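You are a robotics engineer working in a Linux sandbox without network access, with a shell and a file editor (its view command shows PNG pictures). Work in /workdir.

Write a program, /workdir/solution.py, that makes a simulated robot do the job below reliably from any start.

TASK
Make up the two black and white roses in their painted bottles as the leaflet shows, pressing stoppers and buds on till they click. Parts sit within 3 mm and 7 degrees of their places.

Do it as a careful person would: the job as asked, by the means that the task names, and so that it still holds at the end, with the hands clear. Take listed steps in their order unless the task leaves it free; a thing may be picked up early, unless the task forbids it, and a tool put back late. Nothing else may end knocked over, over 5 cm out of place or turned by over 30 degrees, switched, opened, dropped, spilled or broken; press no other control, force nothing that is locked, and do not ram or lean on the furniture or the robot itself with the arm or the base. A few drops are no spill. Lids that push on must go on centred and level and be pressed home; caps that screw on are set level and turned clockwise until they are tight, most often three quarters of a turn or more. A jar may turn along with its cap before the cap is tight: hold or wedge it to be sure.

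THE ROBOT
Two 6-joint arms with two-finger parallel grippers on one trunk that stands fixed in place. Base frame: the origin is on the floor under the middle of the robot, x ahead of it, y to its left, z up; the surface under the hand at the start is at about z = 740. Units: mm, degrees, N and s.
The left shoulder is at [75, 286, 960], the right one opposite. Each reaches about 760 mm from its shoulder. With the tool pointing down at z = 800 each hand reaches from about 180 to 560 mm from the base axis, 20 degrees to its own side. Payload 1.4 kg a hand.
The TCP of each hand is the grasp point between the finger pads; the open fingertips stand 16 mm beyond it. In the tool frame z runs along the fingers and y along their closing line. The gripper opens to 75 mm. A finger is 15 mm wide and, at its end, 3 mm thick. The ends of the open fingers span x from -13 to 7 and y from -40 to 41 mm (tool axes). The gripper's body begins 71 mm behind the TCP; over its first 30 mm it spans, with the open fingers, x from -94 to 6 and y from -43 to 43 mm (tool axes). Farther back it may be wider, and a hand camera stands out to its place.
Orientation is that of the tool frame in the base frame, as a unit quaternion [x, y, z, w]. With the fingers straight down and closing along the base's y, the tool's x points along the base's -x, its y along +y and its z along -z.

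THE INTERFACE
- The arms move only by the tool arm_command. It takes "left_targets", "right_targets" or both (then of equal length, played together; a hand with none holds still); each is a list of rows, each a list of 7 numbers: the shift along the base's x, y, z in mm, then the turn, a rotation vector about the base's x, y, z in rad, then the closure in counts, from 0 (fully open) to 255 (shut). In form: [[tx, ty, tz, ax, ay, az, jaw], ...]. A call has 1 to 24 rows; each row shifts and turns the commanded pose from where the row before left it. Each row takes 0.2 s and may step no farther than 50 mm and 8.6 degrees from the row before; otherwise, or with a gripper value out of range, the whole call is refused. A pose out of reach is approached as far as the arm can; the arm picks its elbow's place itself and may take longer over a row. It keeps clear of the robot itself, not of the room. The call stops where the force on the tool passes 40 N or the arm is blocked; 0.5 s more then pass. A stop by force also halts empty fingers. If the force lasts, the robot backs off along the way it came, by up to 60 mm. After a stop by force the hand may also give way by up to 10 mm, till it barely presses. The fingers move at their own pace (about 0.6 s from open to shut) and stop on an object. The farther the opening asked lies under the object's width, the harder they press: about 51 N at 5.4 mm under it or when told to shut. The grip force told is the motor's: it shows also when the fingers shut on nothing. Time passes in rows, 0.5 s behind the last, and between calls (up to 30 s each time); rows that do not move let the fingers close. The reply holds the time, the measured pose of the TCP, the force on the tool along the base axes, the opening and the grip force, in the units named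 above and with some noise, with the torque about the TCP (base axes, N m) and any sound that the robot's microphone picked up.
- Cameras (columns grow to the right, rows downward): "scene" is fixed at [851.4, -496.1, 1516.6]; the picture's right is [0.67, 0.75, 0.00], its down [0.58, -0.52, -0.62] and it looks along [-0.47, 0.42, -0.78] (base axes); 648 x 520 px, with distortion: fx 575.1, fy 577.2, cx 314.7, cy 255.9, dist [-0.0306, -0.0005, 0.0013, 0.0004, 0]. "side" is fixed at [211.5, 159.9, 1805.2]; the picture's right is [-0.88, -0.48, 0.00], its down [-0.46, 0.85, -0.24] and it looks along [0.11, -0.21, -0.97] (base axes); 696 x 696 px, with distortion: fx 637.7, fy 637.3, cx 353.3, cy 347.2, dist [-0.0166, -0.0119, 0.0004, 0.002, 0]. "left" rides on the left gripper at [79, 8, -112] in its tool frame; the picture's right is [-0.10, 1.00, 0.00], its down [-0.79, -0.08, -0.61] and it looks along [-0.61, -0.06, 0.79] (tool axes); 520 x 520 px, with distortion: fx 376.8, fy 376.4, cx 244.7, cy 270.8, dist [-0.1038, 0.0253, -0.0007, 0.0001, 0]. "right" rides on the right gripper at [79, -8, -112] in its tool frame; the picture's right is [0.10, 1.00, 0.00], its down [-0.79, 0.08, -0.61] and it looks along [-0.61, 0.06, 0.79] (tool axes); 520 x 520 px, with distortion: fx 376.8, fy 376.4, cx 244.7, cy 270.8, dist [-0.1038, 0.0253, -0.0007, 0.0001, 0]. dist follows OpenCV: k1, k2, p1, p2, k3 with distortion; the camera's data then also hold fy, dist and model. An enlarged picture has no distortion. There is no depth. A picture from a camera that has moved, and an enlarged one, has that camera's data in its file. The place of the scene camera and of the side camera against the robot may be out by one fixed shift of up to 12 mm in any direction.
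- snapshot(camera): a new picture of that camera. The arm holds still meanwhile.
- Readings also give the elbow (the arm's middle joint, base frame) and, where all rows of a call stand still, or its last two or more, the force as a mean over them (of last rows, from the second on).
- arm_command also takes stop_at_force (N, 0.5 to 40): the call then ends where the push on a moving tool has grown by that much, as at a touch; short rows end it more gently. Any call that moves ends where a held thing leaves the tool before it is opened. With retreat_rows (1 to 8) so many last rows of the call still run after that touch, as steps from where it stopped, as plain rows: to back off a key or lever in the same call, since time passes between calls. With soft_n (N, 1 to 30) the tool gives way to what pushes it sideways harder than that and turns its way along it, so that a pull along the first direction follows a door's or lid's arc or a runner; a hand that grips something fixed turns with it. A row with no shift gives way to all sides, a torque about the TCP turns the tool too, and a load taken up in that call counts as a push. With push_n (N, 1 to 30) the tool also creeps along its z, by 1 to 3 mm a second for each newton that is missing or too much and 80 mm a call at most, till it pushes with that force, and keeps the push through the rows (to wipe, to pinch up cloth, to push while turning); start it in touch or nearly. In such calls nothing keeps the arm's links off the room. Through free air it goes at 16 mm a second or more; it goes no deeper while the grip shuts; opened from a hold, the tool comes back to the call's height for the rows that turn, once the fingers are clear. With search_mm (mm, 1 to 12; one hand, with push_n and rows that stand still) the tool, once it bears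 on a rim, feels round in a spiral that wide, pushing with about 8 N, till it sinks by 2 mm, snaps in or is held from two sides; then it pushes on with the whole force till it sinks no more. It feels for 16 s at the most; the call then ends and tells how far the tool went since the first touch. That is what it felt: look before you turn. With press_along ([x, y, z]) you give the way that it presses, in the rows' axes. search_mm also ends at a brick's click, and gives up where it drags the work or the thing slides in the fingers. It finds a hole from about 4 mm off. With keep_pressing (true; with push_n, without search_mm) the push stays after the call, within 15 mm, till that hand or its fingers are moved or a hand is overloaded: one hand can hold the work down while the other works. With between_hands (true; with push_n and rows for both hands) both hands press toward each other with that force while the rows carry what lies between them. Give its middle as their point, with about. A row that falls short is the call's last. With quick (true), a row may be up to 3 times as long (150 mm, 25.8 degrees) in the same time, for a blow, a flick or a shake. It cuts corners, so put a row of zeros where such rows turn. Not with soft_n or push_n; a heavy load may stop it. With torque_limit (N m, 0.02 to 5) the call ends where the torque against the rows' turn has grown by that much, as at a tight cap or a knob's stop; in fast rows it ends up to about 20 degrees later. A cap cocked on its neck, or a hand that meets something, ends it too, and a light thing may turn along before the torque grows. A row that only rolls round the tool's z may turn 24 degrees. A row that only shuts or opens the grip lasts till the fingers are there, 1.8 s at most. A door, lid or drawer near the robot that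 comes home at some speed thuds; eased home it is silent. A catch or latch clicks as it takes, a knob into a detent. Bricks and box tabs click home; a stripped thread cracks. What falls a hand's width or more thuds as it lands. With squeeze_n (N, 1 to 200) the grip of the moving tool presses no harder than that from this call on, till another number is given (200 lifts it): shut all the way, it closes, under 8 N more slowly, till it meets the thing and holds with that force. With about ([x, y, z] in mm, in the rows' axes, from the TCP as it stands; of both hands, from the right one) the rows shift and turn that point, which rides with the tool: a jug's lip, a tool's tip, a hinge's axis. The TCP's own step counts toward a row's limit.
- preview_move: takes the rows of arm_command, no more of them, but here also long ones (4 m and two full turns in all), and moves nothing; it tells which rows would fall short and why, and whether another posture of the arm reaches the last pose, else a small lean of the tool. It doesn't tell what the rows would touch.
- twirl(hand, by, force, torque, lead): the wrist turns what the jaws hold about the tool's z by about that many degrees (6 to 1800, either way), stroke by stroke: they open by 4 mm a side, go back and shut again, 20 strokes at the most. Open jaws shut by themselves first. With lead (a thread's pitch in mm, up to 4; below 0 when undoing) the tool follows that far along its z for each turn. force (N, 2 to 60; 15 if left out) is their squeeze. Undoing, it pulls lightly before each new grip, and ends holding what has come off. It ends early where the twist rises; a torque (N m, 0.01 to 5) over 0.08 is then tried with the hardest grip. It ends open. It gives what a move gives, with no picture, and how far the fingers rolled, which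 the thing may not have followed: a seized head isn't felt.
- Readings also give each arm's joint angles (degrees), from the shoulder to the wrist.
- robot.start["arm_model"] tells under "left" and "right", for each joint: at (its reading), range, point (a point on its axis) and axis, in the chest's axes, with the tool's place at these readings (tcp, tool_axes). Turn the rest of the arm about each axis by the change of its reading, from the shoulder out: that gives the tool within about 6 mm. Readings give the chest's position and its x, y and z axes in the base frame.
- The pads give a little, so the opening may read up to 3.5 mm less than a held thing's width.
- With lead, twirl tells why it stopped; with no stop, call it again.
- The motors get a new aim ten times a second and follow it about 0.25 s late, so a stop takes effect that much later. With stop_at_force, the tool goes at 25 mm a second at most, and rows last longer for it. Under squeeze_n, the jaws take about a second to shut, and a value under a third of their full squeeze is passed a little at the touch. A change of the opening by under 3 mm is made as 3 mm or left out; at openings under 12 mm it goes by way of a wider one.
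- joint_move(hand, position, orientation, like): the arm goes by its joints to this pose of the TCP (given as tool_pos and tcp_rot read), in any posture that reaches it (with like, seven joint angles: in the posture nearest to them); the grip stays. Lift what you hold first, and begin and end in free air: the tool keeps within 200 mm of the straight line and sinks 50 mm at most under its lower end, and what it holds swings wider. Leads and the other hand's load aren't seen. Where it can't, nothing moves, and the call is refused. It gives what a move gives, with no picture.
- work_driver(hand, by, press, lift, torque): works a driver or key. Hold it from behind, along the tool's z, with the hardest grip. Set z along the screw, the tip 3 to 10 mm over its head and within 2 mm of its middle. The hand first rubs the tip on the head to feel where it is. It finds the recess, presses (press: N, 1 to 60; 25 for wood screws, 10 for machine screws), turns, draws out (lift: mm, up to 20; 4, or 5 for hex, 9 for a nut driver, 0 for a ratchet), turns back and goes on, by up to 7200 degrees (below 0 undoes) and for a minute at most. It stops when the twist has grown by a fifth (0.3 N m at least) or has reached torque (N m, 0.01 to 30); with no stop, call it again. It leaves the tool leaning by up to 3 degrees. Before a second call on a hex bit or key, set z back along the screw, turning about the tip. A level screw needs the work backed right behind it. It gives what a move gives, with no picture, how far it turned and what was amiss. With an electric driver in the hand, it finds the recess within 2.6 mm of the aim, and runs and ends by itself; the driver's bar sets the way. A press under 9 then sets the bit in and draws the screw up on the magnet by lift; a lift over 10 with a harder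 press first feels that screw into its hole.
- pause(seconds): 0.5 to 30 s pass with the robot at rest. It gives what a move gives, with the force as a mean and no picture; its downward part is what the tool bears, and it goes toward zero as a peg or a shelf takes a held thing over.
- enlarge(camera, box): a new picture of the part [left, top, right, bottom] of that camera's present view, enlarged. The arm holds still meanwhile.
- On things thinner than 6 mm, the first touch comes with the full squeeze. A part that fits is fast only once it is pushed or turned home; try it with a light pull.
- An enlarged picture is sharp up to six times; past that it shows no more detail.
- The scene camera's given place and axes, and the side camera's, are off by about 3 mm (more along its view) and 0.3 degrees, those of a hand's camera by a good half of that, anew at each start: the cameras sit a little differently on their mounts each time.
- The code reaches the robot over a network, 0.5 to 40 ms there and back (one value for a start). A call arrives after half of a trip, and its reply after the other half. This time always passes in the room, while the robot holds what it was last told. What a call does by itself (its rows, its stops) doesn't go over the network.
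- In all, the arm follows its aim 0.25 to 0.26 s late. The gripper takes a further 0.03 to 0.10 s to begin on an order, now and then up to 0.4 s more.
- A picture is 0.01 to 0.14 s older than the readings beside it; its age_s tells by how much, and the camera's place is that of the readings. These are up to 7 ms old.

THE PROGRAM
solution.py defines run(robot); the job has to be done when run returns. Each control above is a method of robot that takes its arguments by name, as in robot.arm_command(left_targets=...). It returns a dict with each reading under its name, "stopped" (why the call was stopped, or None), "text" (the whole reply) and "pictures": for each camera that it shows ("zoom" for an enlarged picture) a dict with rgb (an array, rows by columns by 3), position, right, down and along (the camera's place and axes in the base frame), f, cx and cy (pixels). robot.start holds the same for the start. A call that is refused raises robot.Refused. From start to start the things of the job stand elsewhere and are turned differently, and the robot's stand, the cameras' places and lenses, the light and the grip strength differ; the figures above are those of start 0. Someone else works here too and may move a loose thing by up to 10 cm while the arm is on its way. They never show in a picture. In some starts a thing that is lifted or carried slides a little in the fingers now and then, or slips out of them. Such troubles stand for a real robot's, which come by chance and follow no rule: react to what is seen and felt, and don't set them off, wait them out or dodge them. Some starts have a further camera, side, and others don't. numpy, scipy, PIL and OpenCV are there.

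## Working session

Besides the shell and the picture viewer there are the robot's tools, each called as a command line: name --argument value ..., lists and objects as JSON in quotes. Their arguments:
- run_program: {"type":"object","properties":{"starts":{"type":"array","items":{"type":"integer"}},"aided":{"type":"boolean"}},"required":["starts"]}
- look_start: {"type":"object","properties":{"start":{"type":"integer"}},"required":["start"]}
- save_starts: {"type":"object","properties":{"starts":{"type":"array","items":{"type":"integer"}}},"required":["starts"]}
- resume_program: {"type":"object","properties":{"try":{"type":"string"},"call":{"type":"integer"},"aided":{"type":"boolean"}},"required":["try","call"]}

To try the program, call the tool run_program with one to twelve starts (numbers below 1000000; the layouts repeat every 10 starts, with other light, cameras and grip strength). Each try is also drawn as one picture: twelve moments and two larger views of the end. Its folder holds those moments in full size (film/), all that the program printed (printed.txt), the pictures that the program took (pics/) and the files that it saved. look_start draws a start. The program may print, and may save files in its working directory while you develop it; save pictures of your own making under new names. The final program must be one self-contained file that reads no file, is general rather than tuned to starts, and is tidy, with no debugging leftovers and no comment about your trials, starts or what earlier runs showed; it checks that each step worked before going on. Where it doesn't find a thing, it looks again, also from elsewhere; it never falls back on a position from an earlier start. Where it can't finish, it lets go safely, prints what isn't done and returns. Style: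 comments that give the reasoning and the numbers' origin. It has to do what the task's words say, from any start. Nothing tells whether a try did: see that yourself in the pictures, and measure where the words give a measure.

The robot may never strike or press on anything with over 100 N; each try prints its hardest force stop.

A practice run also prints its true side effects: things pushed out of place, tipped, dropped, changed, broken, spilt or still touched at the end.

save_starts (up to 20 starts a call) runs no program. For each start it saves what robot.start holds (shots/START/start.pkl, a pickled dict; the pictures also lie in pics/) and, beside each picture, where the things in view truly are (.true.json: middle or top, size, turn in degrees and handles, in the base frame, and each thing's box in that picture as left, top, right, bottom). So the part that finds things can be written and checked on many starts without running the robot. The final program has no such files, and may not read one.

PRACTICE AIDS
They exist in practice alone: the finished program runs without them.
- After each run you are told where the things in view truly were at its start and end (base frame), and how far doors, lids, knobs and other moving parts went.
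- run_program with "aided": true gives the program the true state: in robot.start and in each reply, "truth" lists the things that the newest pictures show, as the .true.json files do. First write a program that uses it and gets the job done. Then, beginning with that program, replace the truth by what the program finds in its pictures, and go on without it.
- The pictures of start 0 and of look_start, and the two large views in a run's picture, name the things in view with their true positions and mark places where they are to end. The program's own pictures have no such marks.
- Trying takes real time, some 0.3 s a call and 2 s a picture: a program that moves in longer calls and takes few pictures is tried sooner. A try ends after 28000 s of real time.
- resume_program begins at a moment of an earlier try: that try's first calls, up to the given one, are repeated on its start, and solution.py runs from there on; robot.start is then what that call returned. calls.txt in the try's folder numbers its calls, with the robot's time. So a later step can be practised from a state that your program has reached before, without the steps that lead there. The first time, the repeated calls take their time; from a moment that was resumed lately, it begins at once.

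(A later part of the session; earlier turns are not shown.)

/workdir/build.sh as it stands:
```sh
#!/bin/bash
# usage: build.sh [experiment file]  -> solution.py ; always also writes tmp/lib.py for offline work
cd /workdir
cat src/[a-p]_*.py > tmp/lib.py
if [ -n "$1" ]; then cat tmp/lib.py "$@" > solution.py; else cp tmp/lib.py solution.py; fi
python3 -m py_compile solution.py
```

```bash
cd /workdir && cat tmp/spy.py tmp/e11.py tmp/ed.py tmp/dev.py; cat tmp/st.py; ls tmp runs | head -150
```

```text
import pickle,time
class Spy:
    def __init__(s,robot):
        s.r=robot;s.start=robot.start;s.Refused=robot.Refused;s.calls=0;s.truth={};s.log=[];s.clock=0
        s.note(robot.start)
    def note(s,rep):
        for t in rep.get('truth') or []: s.truth[(t['name'],tuple(t.get('centre',())))]=t
        s.latest=rep.get('truth') or getattr(s,'latest',[]);s.clock=rep.get('clock',s.clock)
    def __getattr__(s,n):
        f=getattr(s.r,n)
        def g(**k):
            rep=f(**k);s.calls+=1;s.note(rep);s.log.append((n,k,{a:b for a,b in rep.items() if a!='pictures'}));return rep
        return g
def vd(v): return dict(rgb=v.rgb,K=v.K,T=v.T,arm=v.arm.name,q=v.q,screens=[s.corners for s in v.screens])
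def dump(arms,views,name,**kw):
    pickle.dump(dict(start={k:v for k,v in arms[0].robot.start.items()},views=[vd(v) for v in views],**kw),open(name,'wb'))
import io,os,sys,traceback,copy
NOTES=[];SPY=[None];SHOTS=[0]
def overlay(view,bodies,others):
    im=(255*(view.rgb/255.)**.7).astype(np.uint8).copy()
    for b,c in zip(bodies,((255,0,0),(0,255,255))):
        if b is None or b.T is None: continue
        P,_=b.outline(view,[o for o in others if o is not b and o is not None and o.T is not None],260)
        for x,y in view.project(P+getattr(view,'slips',{}).get(id(b.shape),0))[0]: cv2.circle(im,(int(x*16),int(y*16)),10,c,-1,16,4)
    return im
TR=[0]
def note(tag,*things,**kw):
    if tag=='slip':
        things[1].__dict__.setdefault('slips',{})[id(things[0].shape)]=things[2];return
    if tag=='survey':
        vs=kw.pop('views');P=kw.pop('points',None)
        if SPY[0]:
            job=JOB[0];dump(job.arms,vs,'survey.pkl' if P is not None else 'survey%d.pkl'%SPY[0].calls,errs=[a.errors.values for a in job.arms],P=P,truth=list(SPY[0].truth.values()))
    if tag=='lump' and SPY[0]: return
    if tag=='attempt' and SPY[0]: checkpoint(JOB[0])
    if tag=='TROUBLE':
        TR[0]+=1
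        if TR[0]>globals().get('MAXT',99): open('log.txt','a').write('%d TROUBLE %s\n'%(SPY[0].calls,kw));raise KeyboardInterrupt('too many troubles')
    views=[v for v in things if isinstance(v,View)];parts=[p for p in things if isinstance(p,Part)]
    s=SPY[0];line='%4d %6.1f %s %s '%(s.calls if s else 0,s.clock if s else 0,tag,' '.join(map(str,parts)))
    for k,v in kw.items():
        line+='%s=%s '%(k,v if isinstance(v,(str,bool,np.bool_)) or v is None else str(np.round(np.asarray(v,float),2 if k in('support','seen') else 1).tolist()).replace(' ',''))
    if views and s:
        os.makedirs('ov',exist_ok=True);SHOTS[0]+=1;line+='#%d'%SHOTS[0]
        b=[parts[0],parts[0].host if tag in('measure','check') else None] if parts else []
        ims=[cv2.resize(overlay(v,b,b),(520,520)) for v in views]
        cv2.imwrite('ov/%03d.jpg'%SHOTS[0],np.hstack(ims)[...,::-1])
        job=JOB[0]
        pickle.dump(dict(tag=tag,views=[vd(v) for v in views],part=job.bench.parts.index(parts[0]) if parts and parts[0] in job.bench.parts else None,
            T=[p.T for p in [job.bench.base]+job.bench.parts],tools=[a.tool for a in job.arms]),open('ov/%03d.pkl'%SHOTS[0],'wb'))
    if s: open('log.txt','a').write(line+'\n')
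    else: print(line)
JOB=[None]
class Pk(pickle.Pickler):
    def persistent_id(s,o):
        if isinstance(o,Spy) or type(o).__name__=="Fake": return 'robot'
        if isinstance(o,type) and globals().get(o.__name__) is o: return 'G'+o.__name__
        if isinstance(o,(Kind,Shape)):
            for n,v in globals().items():
                if v is o: return 'G'+n
                if isinstance(v,Kind) and v.shape is o: return 'S'+n
        if isinstance(o,View): return 'none'
class Up(pickle.Unpickler):
    def persistent_load(s,p): return SPY[0] if p=='robot' else None if p=='none' else globals()[p[1:]] if p[0]=='G' else globals()[p[1:]].shape
def checkpoint(job):
    os.makedirs('ck',exist_ok=True);Pk(open('ck/%d.pkl'%SPY[0].calls,'wb')).dump((job,SPY[0].calls))
def restore(path):
    job,calls=Up(open(path,'rb')).load();JOB[0]=job
    if SPY[0]: SPY[0].calls=calls
    return job
RESUME=None;MAXT=3
def run(robot):
    robot=SPY[0]=Spy(robot)
    try:
        if RESUME: job=restore(RESUME)
        else:
            job=JOB[0]=Job(robot);job.first_look()
        job.work()
        for a in job.arms: job.park(a)
        print('ALL DONE',robot.calls)
    except BaseException as e:
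        print(type(e).__name__,e,[f.name+str(f.lineno) for f in traceback.extract_tb(e.__traceback__)],robot.calls)
        tb=e.__traceback__
        while tb.tb_next: tb=tb.tb_next
        open('locals.txt','w').write('\n'.join('%s=%s'%(k,str(v)[:300]) for k,v in tb.tb_frame.f_locals.items()))
    pickle.dump(robot.log,open('calls.pkl','wb'))
def sub(fn,*pairs):
    s=open(fn).read()
    for a,b in zip(pairs[::2],pairs[1::2]):
        assert a in s,(fn,a)
        s=s.replace(a,b)
    open(fn,'w').write(s)
def between(fn,a,b,new):
    s=open(fn).read();i=s.index(a);j=s.index(b,i+1) if b else len(s)
    open(fn,'w').write(s[:i]+new+s[j:])
import os,sys,glob;os.environ['OPENBLAS_NUM_THREADS']='1'
exec(compile(open('/workdir/solution.py').read(),'/workdir/solution.py','exec'))
np.set_printoptions(precision=2,suppress=True,linewidth=200)
def last(s='*',n=0): return sorted(glob.glob(f'/workdir/runs/*_start{s}'))[-1-n]
class Fake:
    def __init__(s,start): s.start=start
class FA:
    def __init__(s,name): s.name=name;s.q=s.slack=None;s.balance=np.ones(3)
    def solids(s): return []
def mkview(d,arms):
    v=View(dict(rgb=d['rgb'],f=d['K'][0,0],fy=d['K'][1,1],cx=d['K'][0,2],cy=d['K'][1,2]),d['T'],arms[d['arm']])
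    v.q=d['q'];v.screens=[Solid(c) for c in d['screens']]
    return v
def sheet(ims,fn='a.png',cols=3):
    ims=list(ims)
    while len(ims)%cols: ims.append(ims[0]*0)
    cv2.imwrite('/workdir/tmp/'+fn,np.vstack([np.hstack(ims[i:i+cols]) for i in range(0,len(ims),cols)])[...,::-1])
def load(n,run='021'):
    d=pickle.load(open(glob.glob(f'/workdir/runs/{run}_start{n}/survey.pkl')[0],'rb'))
    arms={n:FA(n) for n in('left','right')};views=[mkview(v,arms) for v in d['views']];T=[];balance_colours(arms.values(),views)
    for t in d.get('truth',[]):
        if not any(u['name']==t['name'] and norm(np.array(u['centre'])-t['centre'])<8 for u in T): T.append(t)
    return d,views,d['P'],T
# refit the stem's shape
__name__='x';exec(open('/workdir/tmp/rf.py').read())
S=[]
for s,ns in (('46',(42,43,45,47,48,51)),('49',(35,36,43,44,40))):
    d='/workdir/runs/023_start'+s;arms=arms_of(d)
    for n in ns:
        o,b,part,views=scene(d,n,arms)
        for v in views:
            v.doubt=1.5;S.append([v,part.T,b.screens([part])])
def shape(p):
    c0,cr,ch,z0,z1,r,ce,rr,tr,th=p
    return Shape(lathe([(0,0),(c0,0),(cr,ch),(cr,z0),(r,z0),(r,z1-ce),(r-ce,z1),(rr,z1),(rr,115.2-th),(tr,115.2),(0,115.2)]))
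def score(p,keep=False):
    sh=shape(p);tot=[]
    for e in S:
        b=Body(sh,e[1]);fit([b],[e[0]],[loose(1.5,1)],e[2],reach=3,starts=4,rounds=3 if keep else 2);tot.append(b.support)
        if keep: e[1]=b.T;e[3:]=[b]
    return np.mean(tot)
p=np.array([6.3,7.7,2.5,14,26,12.5,.8,2.95,1.9,1.3]);score(p,True);best=score(p,True)
for st in (.5,.25,.12):
    for i in range(len(p)):
        for sg in (1,-1):
            while True:
                q=p.copy();q[i]+=sg*st*(2 if i in(2,9) else .3 if i==7 else 1);v=score(q)
                if v>best+.001: p,best=q,v
                else: break
    score(p,True);best=score(p);print(p,best,flush=True)
sheet([cv2.resize(overlay(e[0],[e[3]],[]),(520,520)) for e in [S[i] for i in (0,2,6,7,8,9)]],cols=3)
runs:
002_start2
003_start0
004_start6
005_start6
006_start6
007_start1
007_start14
007_start6
008_start6
009_start6
010_start0
010_start6
011_start6
012_start6
013_start6
014_start1
015_start20
015_start21
015_start22
015_start23
015_start24
015_start25
015_start26
015_start27
015_start28
015_start29
016_start20
016_start21
016_start22
017_start26
018_start26
019_start26
020_start26
021_start30
021_start31
021_start32
021_start33
021_start34
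021_start35
021_start36
021_start37
021_start38
021_start39
022_start26
023_start41
023_start44
023_start46
023_start49
024_play44
024_play46

tmp:
a.png
a1.png
a2.png
b.png
ba.py
c.png
cl.py
crop.py
d.png
dev.py
e.png
e1.py
e10.py
e11.py
e12.py
e2.py
e3.py
e4.py
e4run.py
e5.py
e6.py
e7.py
e8.py
e9.py
ed.py
em.py
em2.py
env.py
fake.py
fit_old.py
found30.pkl
found31.pkl
found32.pkl
found33.pkl
found34.pkl
found35.pkl
found36.pkl
found37.pkl
found38.pkl
found39.pkl
job6.pkl
lib.py
mont.py
ortho.py
ov.py
pl.py
ramp.py
rf.py
rf2.py
s.py
shapes_dev.py
spy.py
src_023
src_old
st.py
t.py
t2.py
tf.py
tfa.txt
tfb.txt
tp.py
```

View /workdir/start0/pics/000_scene.png

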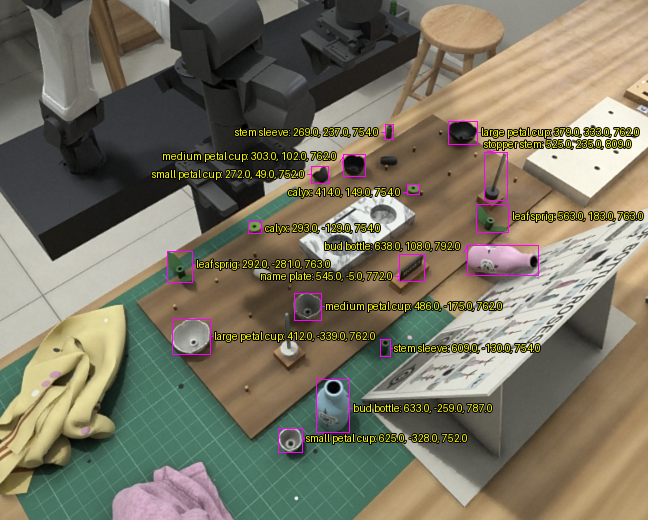

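```bash
cd /workdir && cat tmp/rf.py tmp/cl.py tmp/ov.py; cut -c1-260 runs/023_start46/log.txt | head -120; ls runs/023_start46 runs/023_start46/film
```

```text
# replay measure fits with perturbations
exec(open('/workdir/tmp/dev.py').read());exec(open('/workdir/tmp/fit_old.py').read())
_n=note
def note(tag,*a,**k):
    if tag=='slip': _n(tag,*a,**k)
def arms_of(d):
    s=pickle.load(open(d+'/survey.pkl','rb'));arms={n:FA(n) for n in('left','right')};balance_colours(arms.values(),[mkview(v,arms) for v in s['views']]);return arms
def scene(d,n,arms):
    o=pickle.load(open(f'{d}/ov/{n:03d}.pkl','rb'));b=Bench()
    for p,T in zip([b.base]+b.parts,o['T']): p.T=T
    b.board=b.base.T;part=b.parts[o['part']] if o['part'] is not None else None
    return o,b,part,[mkview(v,arms) for v in o['views']]
if __name__=='__main__':
  d=last(sys.argv[1]);arms=arms_of(d);ims=[]
  for n in map(int,sys.argv[2:]):
    o,b,part,views=scene(d,n,arms);host=part.host;part.grip=1
    job=Job.__new__(Job);job.bench=b;arm=FA('x');arm.tool=o['tools'][views[0].arm.name=='right']
    T0,H0,V0=part.T,host.T,views[0].T;views[0].doubt,views[1].doubt=1.2,.1
    for F in (fit_old,fit):
        rng=np.random.default_rng(1);out=[];t=time.time()
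        for k in range(8):
            part.T=nudged(T0,rng.normal(size=6)*[1,1,1,.7,1.5,.7]);host.T=nudged(H0,rng.normal(size=6)*[1,1,1,0,0,.1]);views[0].T=nudged(V0,rng.normal(size=6)*[.8,.8,.8,0,0,0])
            F([part,host],views,[job.grip_spread(arm,1),job.host_spread(host)],b.screens([host]),reach=6,starts=30 if F is fit_old else 14)
            out.append(np.r_[step_to(job.mouth_pose(part),part.T),part.supports,host.supports])
        out=np.array(out);med=np.median(out,0)
        print(n,F.__name__[:5].ljust(5),'med',med,'sd',out[:,:6].std(0),'bad',(np.abs(out[:,:2]-med[:2]).max(1)>.4).sum(),'%.1fs'%((time.time()-t)/8))
    ims+=[overlay(v,[part,host],[part,host]) for v in views]
  sheet([cv2.resize(i,(400,400)) for i in ims],cols=4)
import pickle,sys,glob,numpy as np
# cl.py start from to [name] : calls with truth of a thing
d=sys.argv[1] if '/' in sys.argv[1] else sorted(glob.glob(f'/workdir/runs/*_start{sys.argv[1]}'))[-1]
L=pickle.load(open(d+'/calls.pkl','rb'));a,b=int(sys.argv[2]),int(sys.argv[3]);name=sys.argv[4] if len(sys.argv)>4 else None
first=int(open(d+'/first.txt').read()) if glob.glob(d+'/first.txt') else 0
for i in range(a-1-first,min(b-first,len(L))):
    n,k,r=L[i];h='left' if 'left_targets' in k or k.get('camera')=='left' or k.get('hand')=='left' else 'right'
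    rows=k.get(h+'_targets');s='%d %s %s '%(i+1+first,n[:3],h[0])
    if rows: s+='n=%d d=%s pos=%s F=%s gap=%.1f '%(len(rows),np.round(np.sum(rows,0)[:3],1).tolist(),r[h+'_tool_pos'],r[h+'_contact_force'],r[h+'_finger_gap'])
    if 'heard' in r['text']: s+=[l for l in r['text'].split('\n') if 'heard' in l][0]
    if r.get('stopped'): s+=str(r['stopped'])
    if name: s+=str([(t.get('centre'),t.get('size')) for t in r.get('truth') or [] if name in t['name']])
    print(s.replace(', ',','))
import sys,glob,cv2,numpy as np
# ov.py start n1 n2 ... [sSIZE] : contact sheet of overlays
a=sys.argv[1:];size=400
if a[-1][0]=='s': size=int(a.pop()[1:])
d=a[0] if '/' in a[0] else sorted(glob.glob(f'/workdir/runs/*_start{a[0]}'))[-1];ims=[]
for n in a[1:]:
    im=cv2.imread(f'{d}/ov/{int(n):03d}.jpg')
    for i in range(0,im.shape[1],520):
        t=cv2.resize(im[:,i:i+520],(size,size),interpolation=cv2.INTER_AREA);cv2.putText(t,n,(4,18),0,.6,(0,255,255),2);ims.append(t)
c=min(len(ims),1600//size//2*2)
while len(ims)%c: ims.append(ims[0]*0)
cv2.imwrite('/workdir/tmp/a.png',np.vstack([np.hstack(ims[i:i+c]) for i in range(0,len(ims),c)]))
  78  130.2 base  at=[421.0,-5.7,748.9] support=[0.73,0.47] 
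  78  130.2 leaflet  n=127.0 foot=[653.2,10.7,740.0] span=[-174.0,226.0] normal=[-86.4,-3.3,50.3] 
  78  130.2 in holder black name plate support=0.58 
  78  130.2 in holder black stopper stem support=0.71 
  78  130.2 in holder white stopper stem support=0.59 
  78  130.2 survey  
  78  130.2 attempt black name plate 
  82  169.8 inspect black name plate support=[0.76] moved=[-0.4,-0.3,0.2] tilt=0.1 #1
  82  169.8 plan black name plate arm=right pitch=-30.7 width=50.0 opening=66.0 drop=0.5 cost=11.7 goal=[388.0,-5.6,761.8] tilt=0.1 
  84  174.6 approach black name plate support=0.84 seen=[0.47] moved=[-0.1,0.6,-0.1,-0.0,-0.7,-0.1] #2
  88  181.4 at grasp  miss=[-0.4,-0.1,-0.8,0.0,0.0,0.1] 
  89  184.7 shut  gap=49.5 grip=17.0 
  91  187.3 grip black name plate support=[0.85,0.85] seen=[0.58] moved=[-1.1,0.2,0.2,-0.2,1.0,-0.1] gap=49.5 #3
  95  195.2 measure black name plate support=[0.85,0.82,0.75,0.77] seen=[0.57,0.23,0.46,0.62] moved=[0.8,-0.1,0.8,-0.0,0.1,-0.0] host=[1.3,0.2,-0.2,-0.0,-0.1,0.2] off=[1.8,0.5,17.3,-0.0,0.2,-0.3] #4
 101  203.2 settled  ok=True miss=[0.1,0.1,-0.1,0.2,-0.1,0.1] 
 103  203.2 measure black name plate support=[0.8,0.72,0.69,0.69] seen=[0.57,0.22,0.31,0.4] moved=[0.0,0.1,-0.6,-0.1,-0.2,-0.1] host=[-0.8,0.1,-0.5,-0.0,-0.0,-0.0] off=[1.4,0.7,2.5,-0.2,-0.1,-0.2] #5
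 114  216.0 settled  ok=True miss=[-0.1,-0.1,0.0,0.3,-0.1,-0.2] 
 116  216.0 measure black name plate support=[0.81,0.72,0.69,0.69] seen=[0.58,0.22,0.31,0.37] moved=[-0.9,0.1,-0.4,0.1,0.0,0.1] host=[-0.8,0.0,-0.6,-0.0,0.0,-0.0] off=[0.7,1.0,2.7,-0.2,0.1,0.3] #6
 117  218.5 dipped  force=[-3.1,-2.9,1.5] off=[-0.4,-0.6,-4.3,-0.8,0.6,0.3] 
 119  218.5 measure black name plate support=[0.74,0.74,0.72,0.7] seen=[0.41,0.11,0.21,0.26] moved=[-0.4,-0.0,0.0,-0.0,1.3,0.0] host=[-0.1,0.1,-0.1,-0.0,-0.0,-0.0] off=[-0.7,-0.7,-4.1,-0.8,1.9,0.3] #7
 120  220.7 down  force=[1.2,-0.9,2.2] off=[-0.6,0.1,1.4,-0.1,0.4,0.0] click=False 
 125  227.2 check black name plate support=[0.85,0.66,0.73,0.69] seen=[0.47,0.4,0.58,0.72] off=[-0.1,-0.1,-0.9,-0.0,0.2,-0.2] host=[0.7,-0.1,0.6,-0.0,-0.1,-0.1] tilt=0.1 #8
 125  227.2 attempt pink bottle 
 131  243.7 inspect pink bottle support=[0.76] moved=[0.0,-0.8,-1.6] tilt=0.0 #9
 131  243.7 plan pink bottle arm=left pitch=-24.7 width=45.4 opening=61.4 drop=0.5 cost=7.5 goal=[429.3,46.7,760.0] tilt=0.2 
 134  252.1 approach pink bottle support=0.7 seen=[0.61] moved=[0.8,1.1,0.5,-0.2,0.5,-1.5] #10
 142  263.8 at grasp  miss=[0.1,-0.1,-0.4,-0.1,0.2,-0.6] 
 143  266.8 shut  gap=43.7 grip=34.9 
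 145  269.3 grip pink bottle support=[0.78,0.78] seen=[0.34] moved=[-2.1,-0.2,-1.0,-0.2,-1.4,-0.6] gap=43.7 #11
 150  280.2 measure pink bottle support=[0.75,0.7,0.73,0.79] seen=[0.45,0.43,0.32,0.3] moved=[-2.5,1.4,0.6,0.3,0.7,0.8] host=[-0.3,0.4,1.3,0.0,0.0,0.0] off=[-5.2,4.4,9.5,0.7,1.7,0.0] #12
 156  287.9 settled  ok=True miss=[-0.4,0.1,-0.8,-0.0,-0.4,0.3] 
 158  287.9 measure pink bottle support=[0.74,0.7,0.76,0.79] seen=[0.44,0.44,0.33,0.24] moved=[1.5,0.1,1.2,0.1,-0.2,0.1] host=[0.5,-0.0,0.7,0.0,0.0,-0.1] off=[2.3,-0.6,3.7,0.1,0.2,0.0] #13
 162  293.0 settled  ok=True miss=[0.0,0.7,-0.9,0.3,-0.6,-0.1] 
 164  293.0 measure pink bottle support=[0.74,0.69,0.75,0.78] seen=[0.45,0.44,0.31,0.24] moved=[-0.3,-0.2,0.0,-0.2,0.2,0.2] host=[0.7,0.5,0.1,0.0,0.0,-0.0] off=[-0.2,-1.9,3.4,-0.5,0.7,-0.0] #14
 169  299.7 settled  ok=True miss=[0.1,-0.1,-0.8,0.3,-0.6,-0.8] 
 171  299.7 measure pink bottle support=[0.73,0.71,0.75,0.78] seen=[0.45,0.44,0.32,0.23] moved=[0.7,-0.0,0.3,0.0,-0.2,0.3] host=[0.5,0.3,0.3,0.0,0.0,-0.0] off=[0.8,-0.9,3.3,-0.3,0.3,-0.0] #15
 172  302.0 dipped  force=[-1.9,1.1,1.6] off=[-1.2,0.6,-4.1,0.2,1.0,0.0] 
 174  302.0 measure pink bottle support=[0.73,0.6,0.72,0.72] seen=[0.23,0.24,0.11,0.22] moved=[0.3,-0.1,-0.0,-0.1,0.0,0.1] host=[0.3,0.1,0.1,0.0,0.0,-0.0] off=[-1.2,0.4,-4.2,0.1,1.1,0.0] #16
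 175  304.2 down  force=[0.7,1.2,2.8] off=[1.2,0.0,1.9,-0.0,-0.0,0.1] click=False 
 180  312.9 check pink bottle support=[0.64,0.7,0.75,0.75] seen=[0.47,0.31,0.5,0.33] off=[-0.1,0.5,0.8,0.2,0.1,0.0] host=[-1.2,-1.3,-1.6,0.0,0.0,0.2] tilt=0.2 #17
 180  312.9 attempt blue bottle 
 186  331.3 inspect blue bottle support=[0.66] moved=[-0.0,0.1,-0.4] tilt=0.1 #18
 186  331.3 plan blue bottle arm=right pitch=-25.0 width=45.4 opening=61.4 drop=0.5 cost=7.4 goal=[429.8,-57.3,760.9] tilt=0.1 
 189  338.2 approach blue bottle support=0.63 seen=[0.61] moved=[-0.6,3.2,-0.1,0.7,-1.0,1.4] #19
 193  344.9 at grasp  miss=[-0.5,0.2,-0.6,-0.5,-0.0,-0.1] 
 194  347.7 shut  gap=44.1 grip=34.9 
 196  350.2 grip blue bottle support=[0.8,0.8] seen=[0.32] moved=[0.4,0.2,-0.6,0.3,1.5,0.8] gap=44.1 #20
 201  361.9 measure blue bottle support=[0.74,0.75,0.78,0.6] seen=[0.39,0.39,0.31,0.29] moved=[-0.7,0.1,1.7,-0.2,-0.4,-0.7] host=[-0.6,-0.0,-0.0,-0.0,0.0,-0.1] off=[-1.0,-1.4,12.9,-0.4,0.7,-0.0] #21
 210  373.3 settled  ok=True miss=[0.3,0.1,-0.0,-0.1,-0.4,0.9] 
 212  373.3 measure blue bottle support=[0.76,0.75,0.79,0.63] seen=[0.4,0.32,0.26,0.23] moved=[-1.4,1.1,-1.0,0.3,0.5,-0.4] host=[-1.2,-0.3,-1.4,-0.0,0.0,-0.1] off=[0.4,2.0,3.0,0.5,0.8,0.0] #22
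 216  378.7 settled  ok=True miss=[-0.5,-0.2,-0.9,-0.1,-0.6,0.1] 
 218  378.7 measure blue bottle support=[0.78,0.76,0.77,0.6] seen=[0.42,0.34,0.28,0.21] moved=[0.1,-0.2,-0.1,-0.2,-0.1,-0.3] host=[-0.4,0.5,-0.2,0.0,0.0,0.0] off=[1.8,0.3,3.5,-0.0,0.4,0.0] #23
 219  381.1 dipped  force=[-3.6,-3.0,2.9] off=[-0.0,-1.2,-3.9,-0.5,1.1,-0.0] 
 221  381.1 measure blue bottle support=[0.7,0.78,0.66,0.6] seen=[0.19,0.14,0.2,0.15] moved=[-0.7,0.5,0.0,0.2,0.0,0.0] host=[-0.1,0.2,0.1,0.0,0.0,-0.0] off=[-0.6,-0.9,-4.0,-0.3,1.1,0.0] #24
 222  383.4 down  force=[1.8,4.0,11.1] off=[0.1,-2.0,10.0,-1.5,-0.1,0.3] click=False 
 228  397.1 check blue bottle support=[0.14,0.06,0.67,0.66] seen=[0.48,0.16,0.32,0.33] off=[1.8,3.3,3.2,1.8,-2.1,-0.0] host=[0.7,-1.1,-0.2,-0.0,0.0,0.1] tilt=2.8 #25
 228  397.1 TROUBLE  what=the blue bottle is not where it should be 
 228  397.1 attempt blue bottle 
 292  514.2 base  at=[420.7,-5.5,749.0] support=[0.54,0.41] 
 292  514.2 in holder black stopper stem support=0.7 
 292  514.2 in holder white stopper stem support=0.66 
 292  514.2 survey  missing=[] 
 297  548.3 inspect blue bottle support=[0.62] moved=[-0.7,0.7,0.7] tilt=0.2 #26
 297  548.3 plan blue bottle arm=right pitch=-24.9 width=45.4 opening=61.4 drop=0.5 cost=7.4 goal=[428.7,-57.5,761.0] tilt=0.2 
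 299  553.1 approach blue bottle support=0.62 seen=[0.47] moved=[0.1,-1.0,-0.5,-0.3,0.6,-0.6] #27
 302  558.6 at grasp  miss=[-0.3,-0.9,-0.1,0.3,0.7,0.2] 
 303  561.4 shut  gap=44.5 grip=35.1 
 305  563.5 grip blue bottle support=[0.69,0.69] seen=[0.54] moved=[-0.2,0.0,0.7,0.3,0.5,0.1] gap=44.5 #28
 309  571.4 measure blue bottle support=[0.81,0.7,0.77,0.76] seen=[0.43,0.26,0.45,0.15] moved=[1.8,0.2,0.3,0.1,-1.2,0.0] host=[1.4,0.2,-1.1,0.0,-0.0,0.1] off=[1.3,0.4,16.0,-0.0,-1.0,-0.0] #29
 315  580.1 settled  ok=True miss=[0.0,0.3,-0.3,0.4,0.2,0.7] 
 317  580.1 measure blue bottle support=[0.79,0.73,0.71,0.77] seen=[0.45,0.23,0.33,0.16] moved=[-1.0,0.2,-0.8,0.0,-0.0,-0.0] host=[-0.8,-0.3,-0.8,0.0,-0.0,-0.0] off=[0.7,0.9,2.7,-0.3,-0.2,-0.0] #30
 318  582.5 dipped  force=[-2.0,-1.5,1.9] off=[-1.1,0.1,-3.9,-0.8,0.4,0.1] 
 320  582.5 measure blue bottle support=[0.78,0.73,0.69,0.73] seen=[0.2,0.14,0.29,0.12] moved=[0.2,-0.0,-0.0,-0.0,0.1,-0.0] host=[-0.6,0.2,0.1,-0.0,-0.0,0.0] off=[-0.4,-0.2,-4.0,-0.8,0.5,-0.0] #31
 321  584.7 down  force=[1.0,1.8,6.0] off=[6.1,1.3,7.2,0.2,-1.1,-0.1] click=False 
 326  593.4 check blue bottle support=[0.14,0.11,0.74,0.6] seen=[0.46,0.23,0.48,0.29] off=[0.4,0.2,-0.6,-0.8,-0.3,-0.0] host=[-0.5,-0.5,0.6,-0.0,0.0,-0.1] tilt=0.9 #32
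 326  593.4 TROUBLE  what=the blue bottle is not where it should be 
 326  593.4 attempt blue bottle 
 390  711.7 base  at=[421.5,-5.2,748.6] support=[0.49,0.36] 
 390  711.7 in holder black stopper stem support=0.69 
 390  711.7 in holder white stopper stem support=0.6 
 390  711.7 survey  missing=[] 
 394  733.3 inspect blue bottle support=[0.61] moved=[0.0,-0.5,0.1] tilt=20.7 #33
 394  733.3 plan blue bottle arm=right pitch=-25.2 width=45.4 opening=61.4 drop=0.5 cost=5.6 goal=[429.4,-57.2,760.7] tilt=0.3 
 396  736.6 approach blue bottle support=0.65 seen=[0.52] moved=[0.1,0.8,-0.1,0.3,0.2,0.6] #34
 401  744.5 at grasp  miss=[0.0,-0.2,-0.6,-0.0,0.3,0.3] 
 402  747.3 shut  gap=44.1 grip=34.9 
 404  749.3 grip blue bottle support=[0.71,0.71] seen=[0.53] moved=[-0.3,0.0,-0.2,-0.0,0.8,-0.5] gap=44.1 #35
 409  760.0 measure blue bottle support=[0.73,0.72,0.71,0.74] seen=[0.4,0.5,0.28,0.29] moved=[1.0,0.2,1.6,0.9,-0.9,0.5] host=[0.2,-0.0,-0.3,-0.0,0.0,0.1] off=[-2.9,-1.7,12.8,0.3,-0.0,0.0] #36
 416  769.1 settled  ok=True miss=[-0.4,-0.3,-0.6,0.4,0.0,0.2] 
 418  769.1 measure blue bottle support=[0.73,0.73,0.72,0.75] seen=[0.38,0.52,0.25,0.26] moved=[1.5,0.4,1.2,-0.1,-0.3,0.2] host=[1.0,0.4,1.1,-0.0,0.0,0.0] off=[1.8,0.9,3.2,-0.4,-0.3,-0.0] #37
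 419  771.5 dipped  force=[-3.2,-3.2,2.2] off=[-0.5,-0.5,-3.8,-0.9,0.4,0.0] 
 421  771.5 measure blue bottle support=[0.66,0.66,0.65,0.69] seen=[0.14,0.27,0.28,0.23] moved=[0.2,-0.0,0.0,0.0,-0.0,0.2] host=[0.4,-0.2,0.2,0.0,-0.0,-0.0] off=[-0.6,-0.4,-3.9,-0.9,0.4,-0.0] #38
 422  773.6 down  force=[0.5,0.3,1.0] off=[0.9,0.3,2.4,-0.2,-0.4,-0.0] click=False 
 427  779.9 check blue bottle support=[0.65,0.56,0.67,0.69] seen=[0.47,0.31,0.4,0.39] off=[-0.7,-0.6,1.1,-0.2,0.5,-0.0] host=[-1.1,-0.7,-1.7,0.0,0.0,0.0] tilt=0.3 #39
 427  779.9 attempt black stopper stem 
 433  797.0 inspect black stopper stem support=[0.75] moved=[-0.2,-0.5,0.1] tilt=0.3 #40
 433  797.0 plan black stopper stem arm=left pitch=-43.9 width=25.2 opening=41.2 drop=0.5 cost=16.1 goal=[430.8,48.0,867.3] tilt=0.4 
 435  802.3 approach black stopper stem support=0.69 seen=[0.48] moved=[0.4,0.5,-0.4,-0.4,0.0,0.3] #41
 438  807.8 at grasp  miss=[0.2,-0.8,-0.4,-0.1,0.0,-0.1] 
 439  811.0 shut  gap=22.6 grip=27.5 
 441  813.5 grip black stopper stem support=[0.57,0.57] seen=[0.37] moved=[-1.5,-0.2,1.5,0.1,-1.4,-0.1] gap=22.6 #42
 446  825.3 measure black stopper stem support=[0.44,0.13,0.6,0.19] seen=[0.23,0.16,0.43,0.63] moved=[-1.2,0.8,2.2,1.2,1.6,0.0] host=[-2.0,-0.5,-1.8,0.8,0.3,-0.0] off=[-1.6,3.6,17.2,0.7,1.9,0.0] #43
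 446  825.3 TROUBLE  what=the black stopper stem is not where it should be 
 446  825.3 attempt black stopper stem 
 447  825.3 grip black stopper stem support=[0.64,0.64] seen=[0.37] moved=[-0.3,0.1,0.3,-0.4,2.5,0.1] gap=22.6 #44
 447  825.3 replan  drop=None cost=8.8 goal=[525.2,145.1,749.8] slid=[-2.0,-0.1,2.7,-0.3,1.0,-0.0] 
 453  843.6 attempt black stopper stem 
 458  853.7 inspect black stopper stem support=[0.67] moved=[-0.2,3.4,-0.7] tilt=0.1 #45
 458  853.7 plan black stopper stem arm=left pitch=-45.1 width=25.2 opening=41.2 drop=0.5 cost=9.5 goal=[430.8,48.0,867.3] tilt=0.4 
 460  858.6 approach black stopper stem support=0.52 seen=[0.54] moved=[0.9,-1.0,-0.1,0.2,-1.2,0.2] #46
 464  865.7 at grasp  miss=[-0.1,0.3,-0.1,-0.2,0.2,0.3] 
 465  868.6 shut  gap=23.0 grip=27.7 
 467  871.2 grip black stopper stem support=[0.56,0.56] seen=[0.36] moved=[1.3,-0.3,-0.9,0.2,1.8,-0.3] gap=23.0 #47
 472  882.4 measure black stopper stem support=[0.42,0.37,0.47,0.27] seen=[0.25,0.16,0.65,0.67] moved=[-1.8,0.5,0.8,0.2,0.1,-0.3] host=[-2.0,-1.0,-2.8,-0.2,-0.7,0.0] off=[3.4,4.7,15.4,0.5,1.0,0.0] #48
 476  888.1 settled  ok=True miss=[0.2,-0.5,0.9,-0.1,-0.6,-0.0] 
 478  888.1 measure black stopper stem support=[0.39,0.37,0.58,0.53] seen=[0.24,0.16,0.51,0.52] moved=[1.4,-0.4,0.8,-0.2,-0.9,-0.0] host=[-0.4,0.0,-1.6,0.2,0.5,0.0] off=[1.0,0.3,4.0,-0.3,-0.8,-0.0] #49
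 479  890.5 dipped  force=[-2.4,1.4,1.3] off=[-0.7,1.7,-6.6,0.6,0.3,0.0] 
 481  890.5 measure black stopper stem support=[0.47,0.65,0.49,0.6] seen=[0.19,0.1,0.42,0.46] moved=[0.2,0.3,0.5,0.4,0.4,0.0] host=[-0.5,0.5,0.2,-0.1,0.2,0.0] off=[-0.5,1.3,-6.3,1.1,0.5,0.0] #50
 482  892.4 down  force=[-0.2,-0.2,2.7] off=[0.1,-0.1,1.7,0.2,0.3,-0.2] click=False 
 487  899.1 check black stopper stem support=[0.68,0.67,0.75,0.73] seen=[0.48,0.49,0.24,0.27] off=[-0.2,-0.2,-1.3,-0.0,0.0,0.0] host=[-1.0,0.1,1.0,0.0,0.5,0.0] tilt=0.4 #51
runs/023_start46:
calls.pkl
calls.txt
ck
film
film.png
locals.txt
log.txt
ov
pics
printed.txt
solution.py
survey.pkl
survey292.pkl
survey390.pkl

runs/023_start46/film:
00_0s.png
01_27s.png
02_65s.png
03_91s.png
04_165s.png
05_206s.png
06_288s.png
07_362s.png
08_506s.png
09_636s.png
10_831s.png
11_903s.png
```

```bash
cd /workdir && ./build.sh tmp/spy.py tmp/e11.py && sed -i "s/(('46',(42,43,45,47,48,51)),('49',(35,36,43,44,40)))/(('46',(42,43,47,48,51)),('49',(35,36,43,44,40)))/" tmp/st.py && grep -n "stem" runs/023_start49/log.txt | cut -c1-100 | grep '#\|grip\|measure\|check' ; grep -o "^ *[0-9]* *[0-9.]* [a-z]* .*stem.*#[0-9]*" runs/023_start49/log.txt | awk '{print $3,$4,$NF}'; time timeout 500 python3 tmp/st.py
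```

```text
84: 380  737.0 inspect black stopper stem support=[0.8] moved=[-0.2,-0.7,-1.2] tilt=0.2 #33
89: 397  768.4 grip black stopper stem support=[0.53,0.53] seen=[0.34] moved=[-3.5,0.1,0.5,0.2,-2.2,
91: 402  779.5 measure black stopper stem support=[0.43,0.23,0.5,0.6] seen=[0.24,0.15,0.43,0.64] mov
93: 410  787.6 measure black stopper stem support=[0.45,0.37,0.56,0.61] seen=[0.23,0.15,0.31,0.49] m
95: 419  797.0 measure black stopper stem support=[0.5,0.42,0.55,0.66] seen=[0.23,0.13,0.32,0.31] mo
97: 422  799.2 measure black stopper stem support=[0.46,0.67,0.53,0.68] seen=[0.18,0.07,0.32,0.35] m
99: 427  806.8 check black stopper stem support=[0.66,0.67,0.77,0.71] seen=[0.48,0.49,0.25,0.27] off
102: 434  827.2 inspect black stopper stem support=[0.72] moved=[-1.2,-0.9,-1.9] tilt=0.1 #41
107: 449  855.1 grip black stopper stem support=[0.54,0.54] seen=[0.35] moved=[-1.1,-0.3,-0.7,0.4,1.
108: 453  863.4 measure black stopper stem support=[0.46,0.13,0.59,0.61] seen=[0.24,0.15,0.62,0.4] m
110: 461  871.9 measure black stopper stem support=[0.37,0.3,0.6,0.61] seen=[0.24,0.19,0.49,0.29] mo
112: 467  877.1 measure black stopper stem support=[0.45,0.38,0.6,0.59] seen=[0.23,0.17,0.49,0.33] m
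114: 476  886.5 measure black stopper stem support=[0.46,0.37,0.62,0.59] seen=[0.24,0.2,0.31,0.3] mo
116: 479  888.8 measure black stopper stem support=[0.49,0.38,0.27,0.59] seen=[0.21,0.16,0.45,0.3] m
117: 482  890.8 measure black stopper stem support=[0.42,0.36,0.43,0.54] seen=[0.24,0.19,0.39,0.41] 
119: 490  899.1 measure black stopper stem support=[0.42,0.39,0.53,0.59] seen=[0.24,0.19,0.48,0.31] 
121: 493  901.4 measure black stopper stem support=[0.45,0.42,0.56,0.62] seen=[0.24,0.18,0.45,0.3] m
122: 496  903.3 measure black stopper stem support=[0.46,0.34,0.42,0.54] seen=[0.24,0.18,0.63,0.41] 
124: 505  912.3 measure black stopper stem support=[0.43,0.38,0.33,0.6] seen=[0.24,0.19,0.31,0.31] m
126: 511  917.6 measure black stopper stem support=[0.43,0.34,0.3,0.63] seen=[0.24,0.2,0.47,0.31] mo
128: 514  919.9 measure black stopper stem support=[0.51,0.27,0.19,0.6] seen=[0.21,0.15,0.44,0.46] m
130: 520  928.0 check black stopper stem support=[0.09,0.08,0.67,0.62] seen=[0.43,0.48,0.26,0.29] of
inspect black #33
approach black #34
grip black #35
measure black #36
measure black #37
measure black #38
measure black #39
check black #40
inspect black #41
approach black #42
grip black #43
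measure black #44
measure black #45
measure black #46
measure black #47
measure black #48
measure black #49
measure black #50
measure black #51
measure black #52
measure black #53
measure black #54
measure black #55
check black #56
[ 6.3   7.7   2.5  14.   26.   12.5   0.8   2.95  1.9   1.3 ] 0.6702064681991065
[ 6.55  7.95  2.5  14.   26.   12.25  0.8   2.95  1.9   1.8 ] 0.6722688808552616
[ 6.43  7.95  2.74 14.   26.   12.25  0.8   2.95  1.9   2.04] 0.6804903313128838
real	0m32.797s
user	0m30.993s
sys	0m0.409s
```

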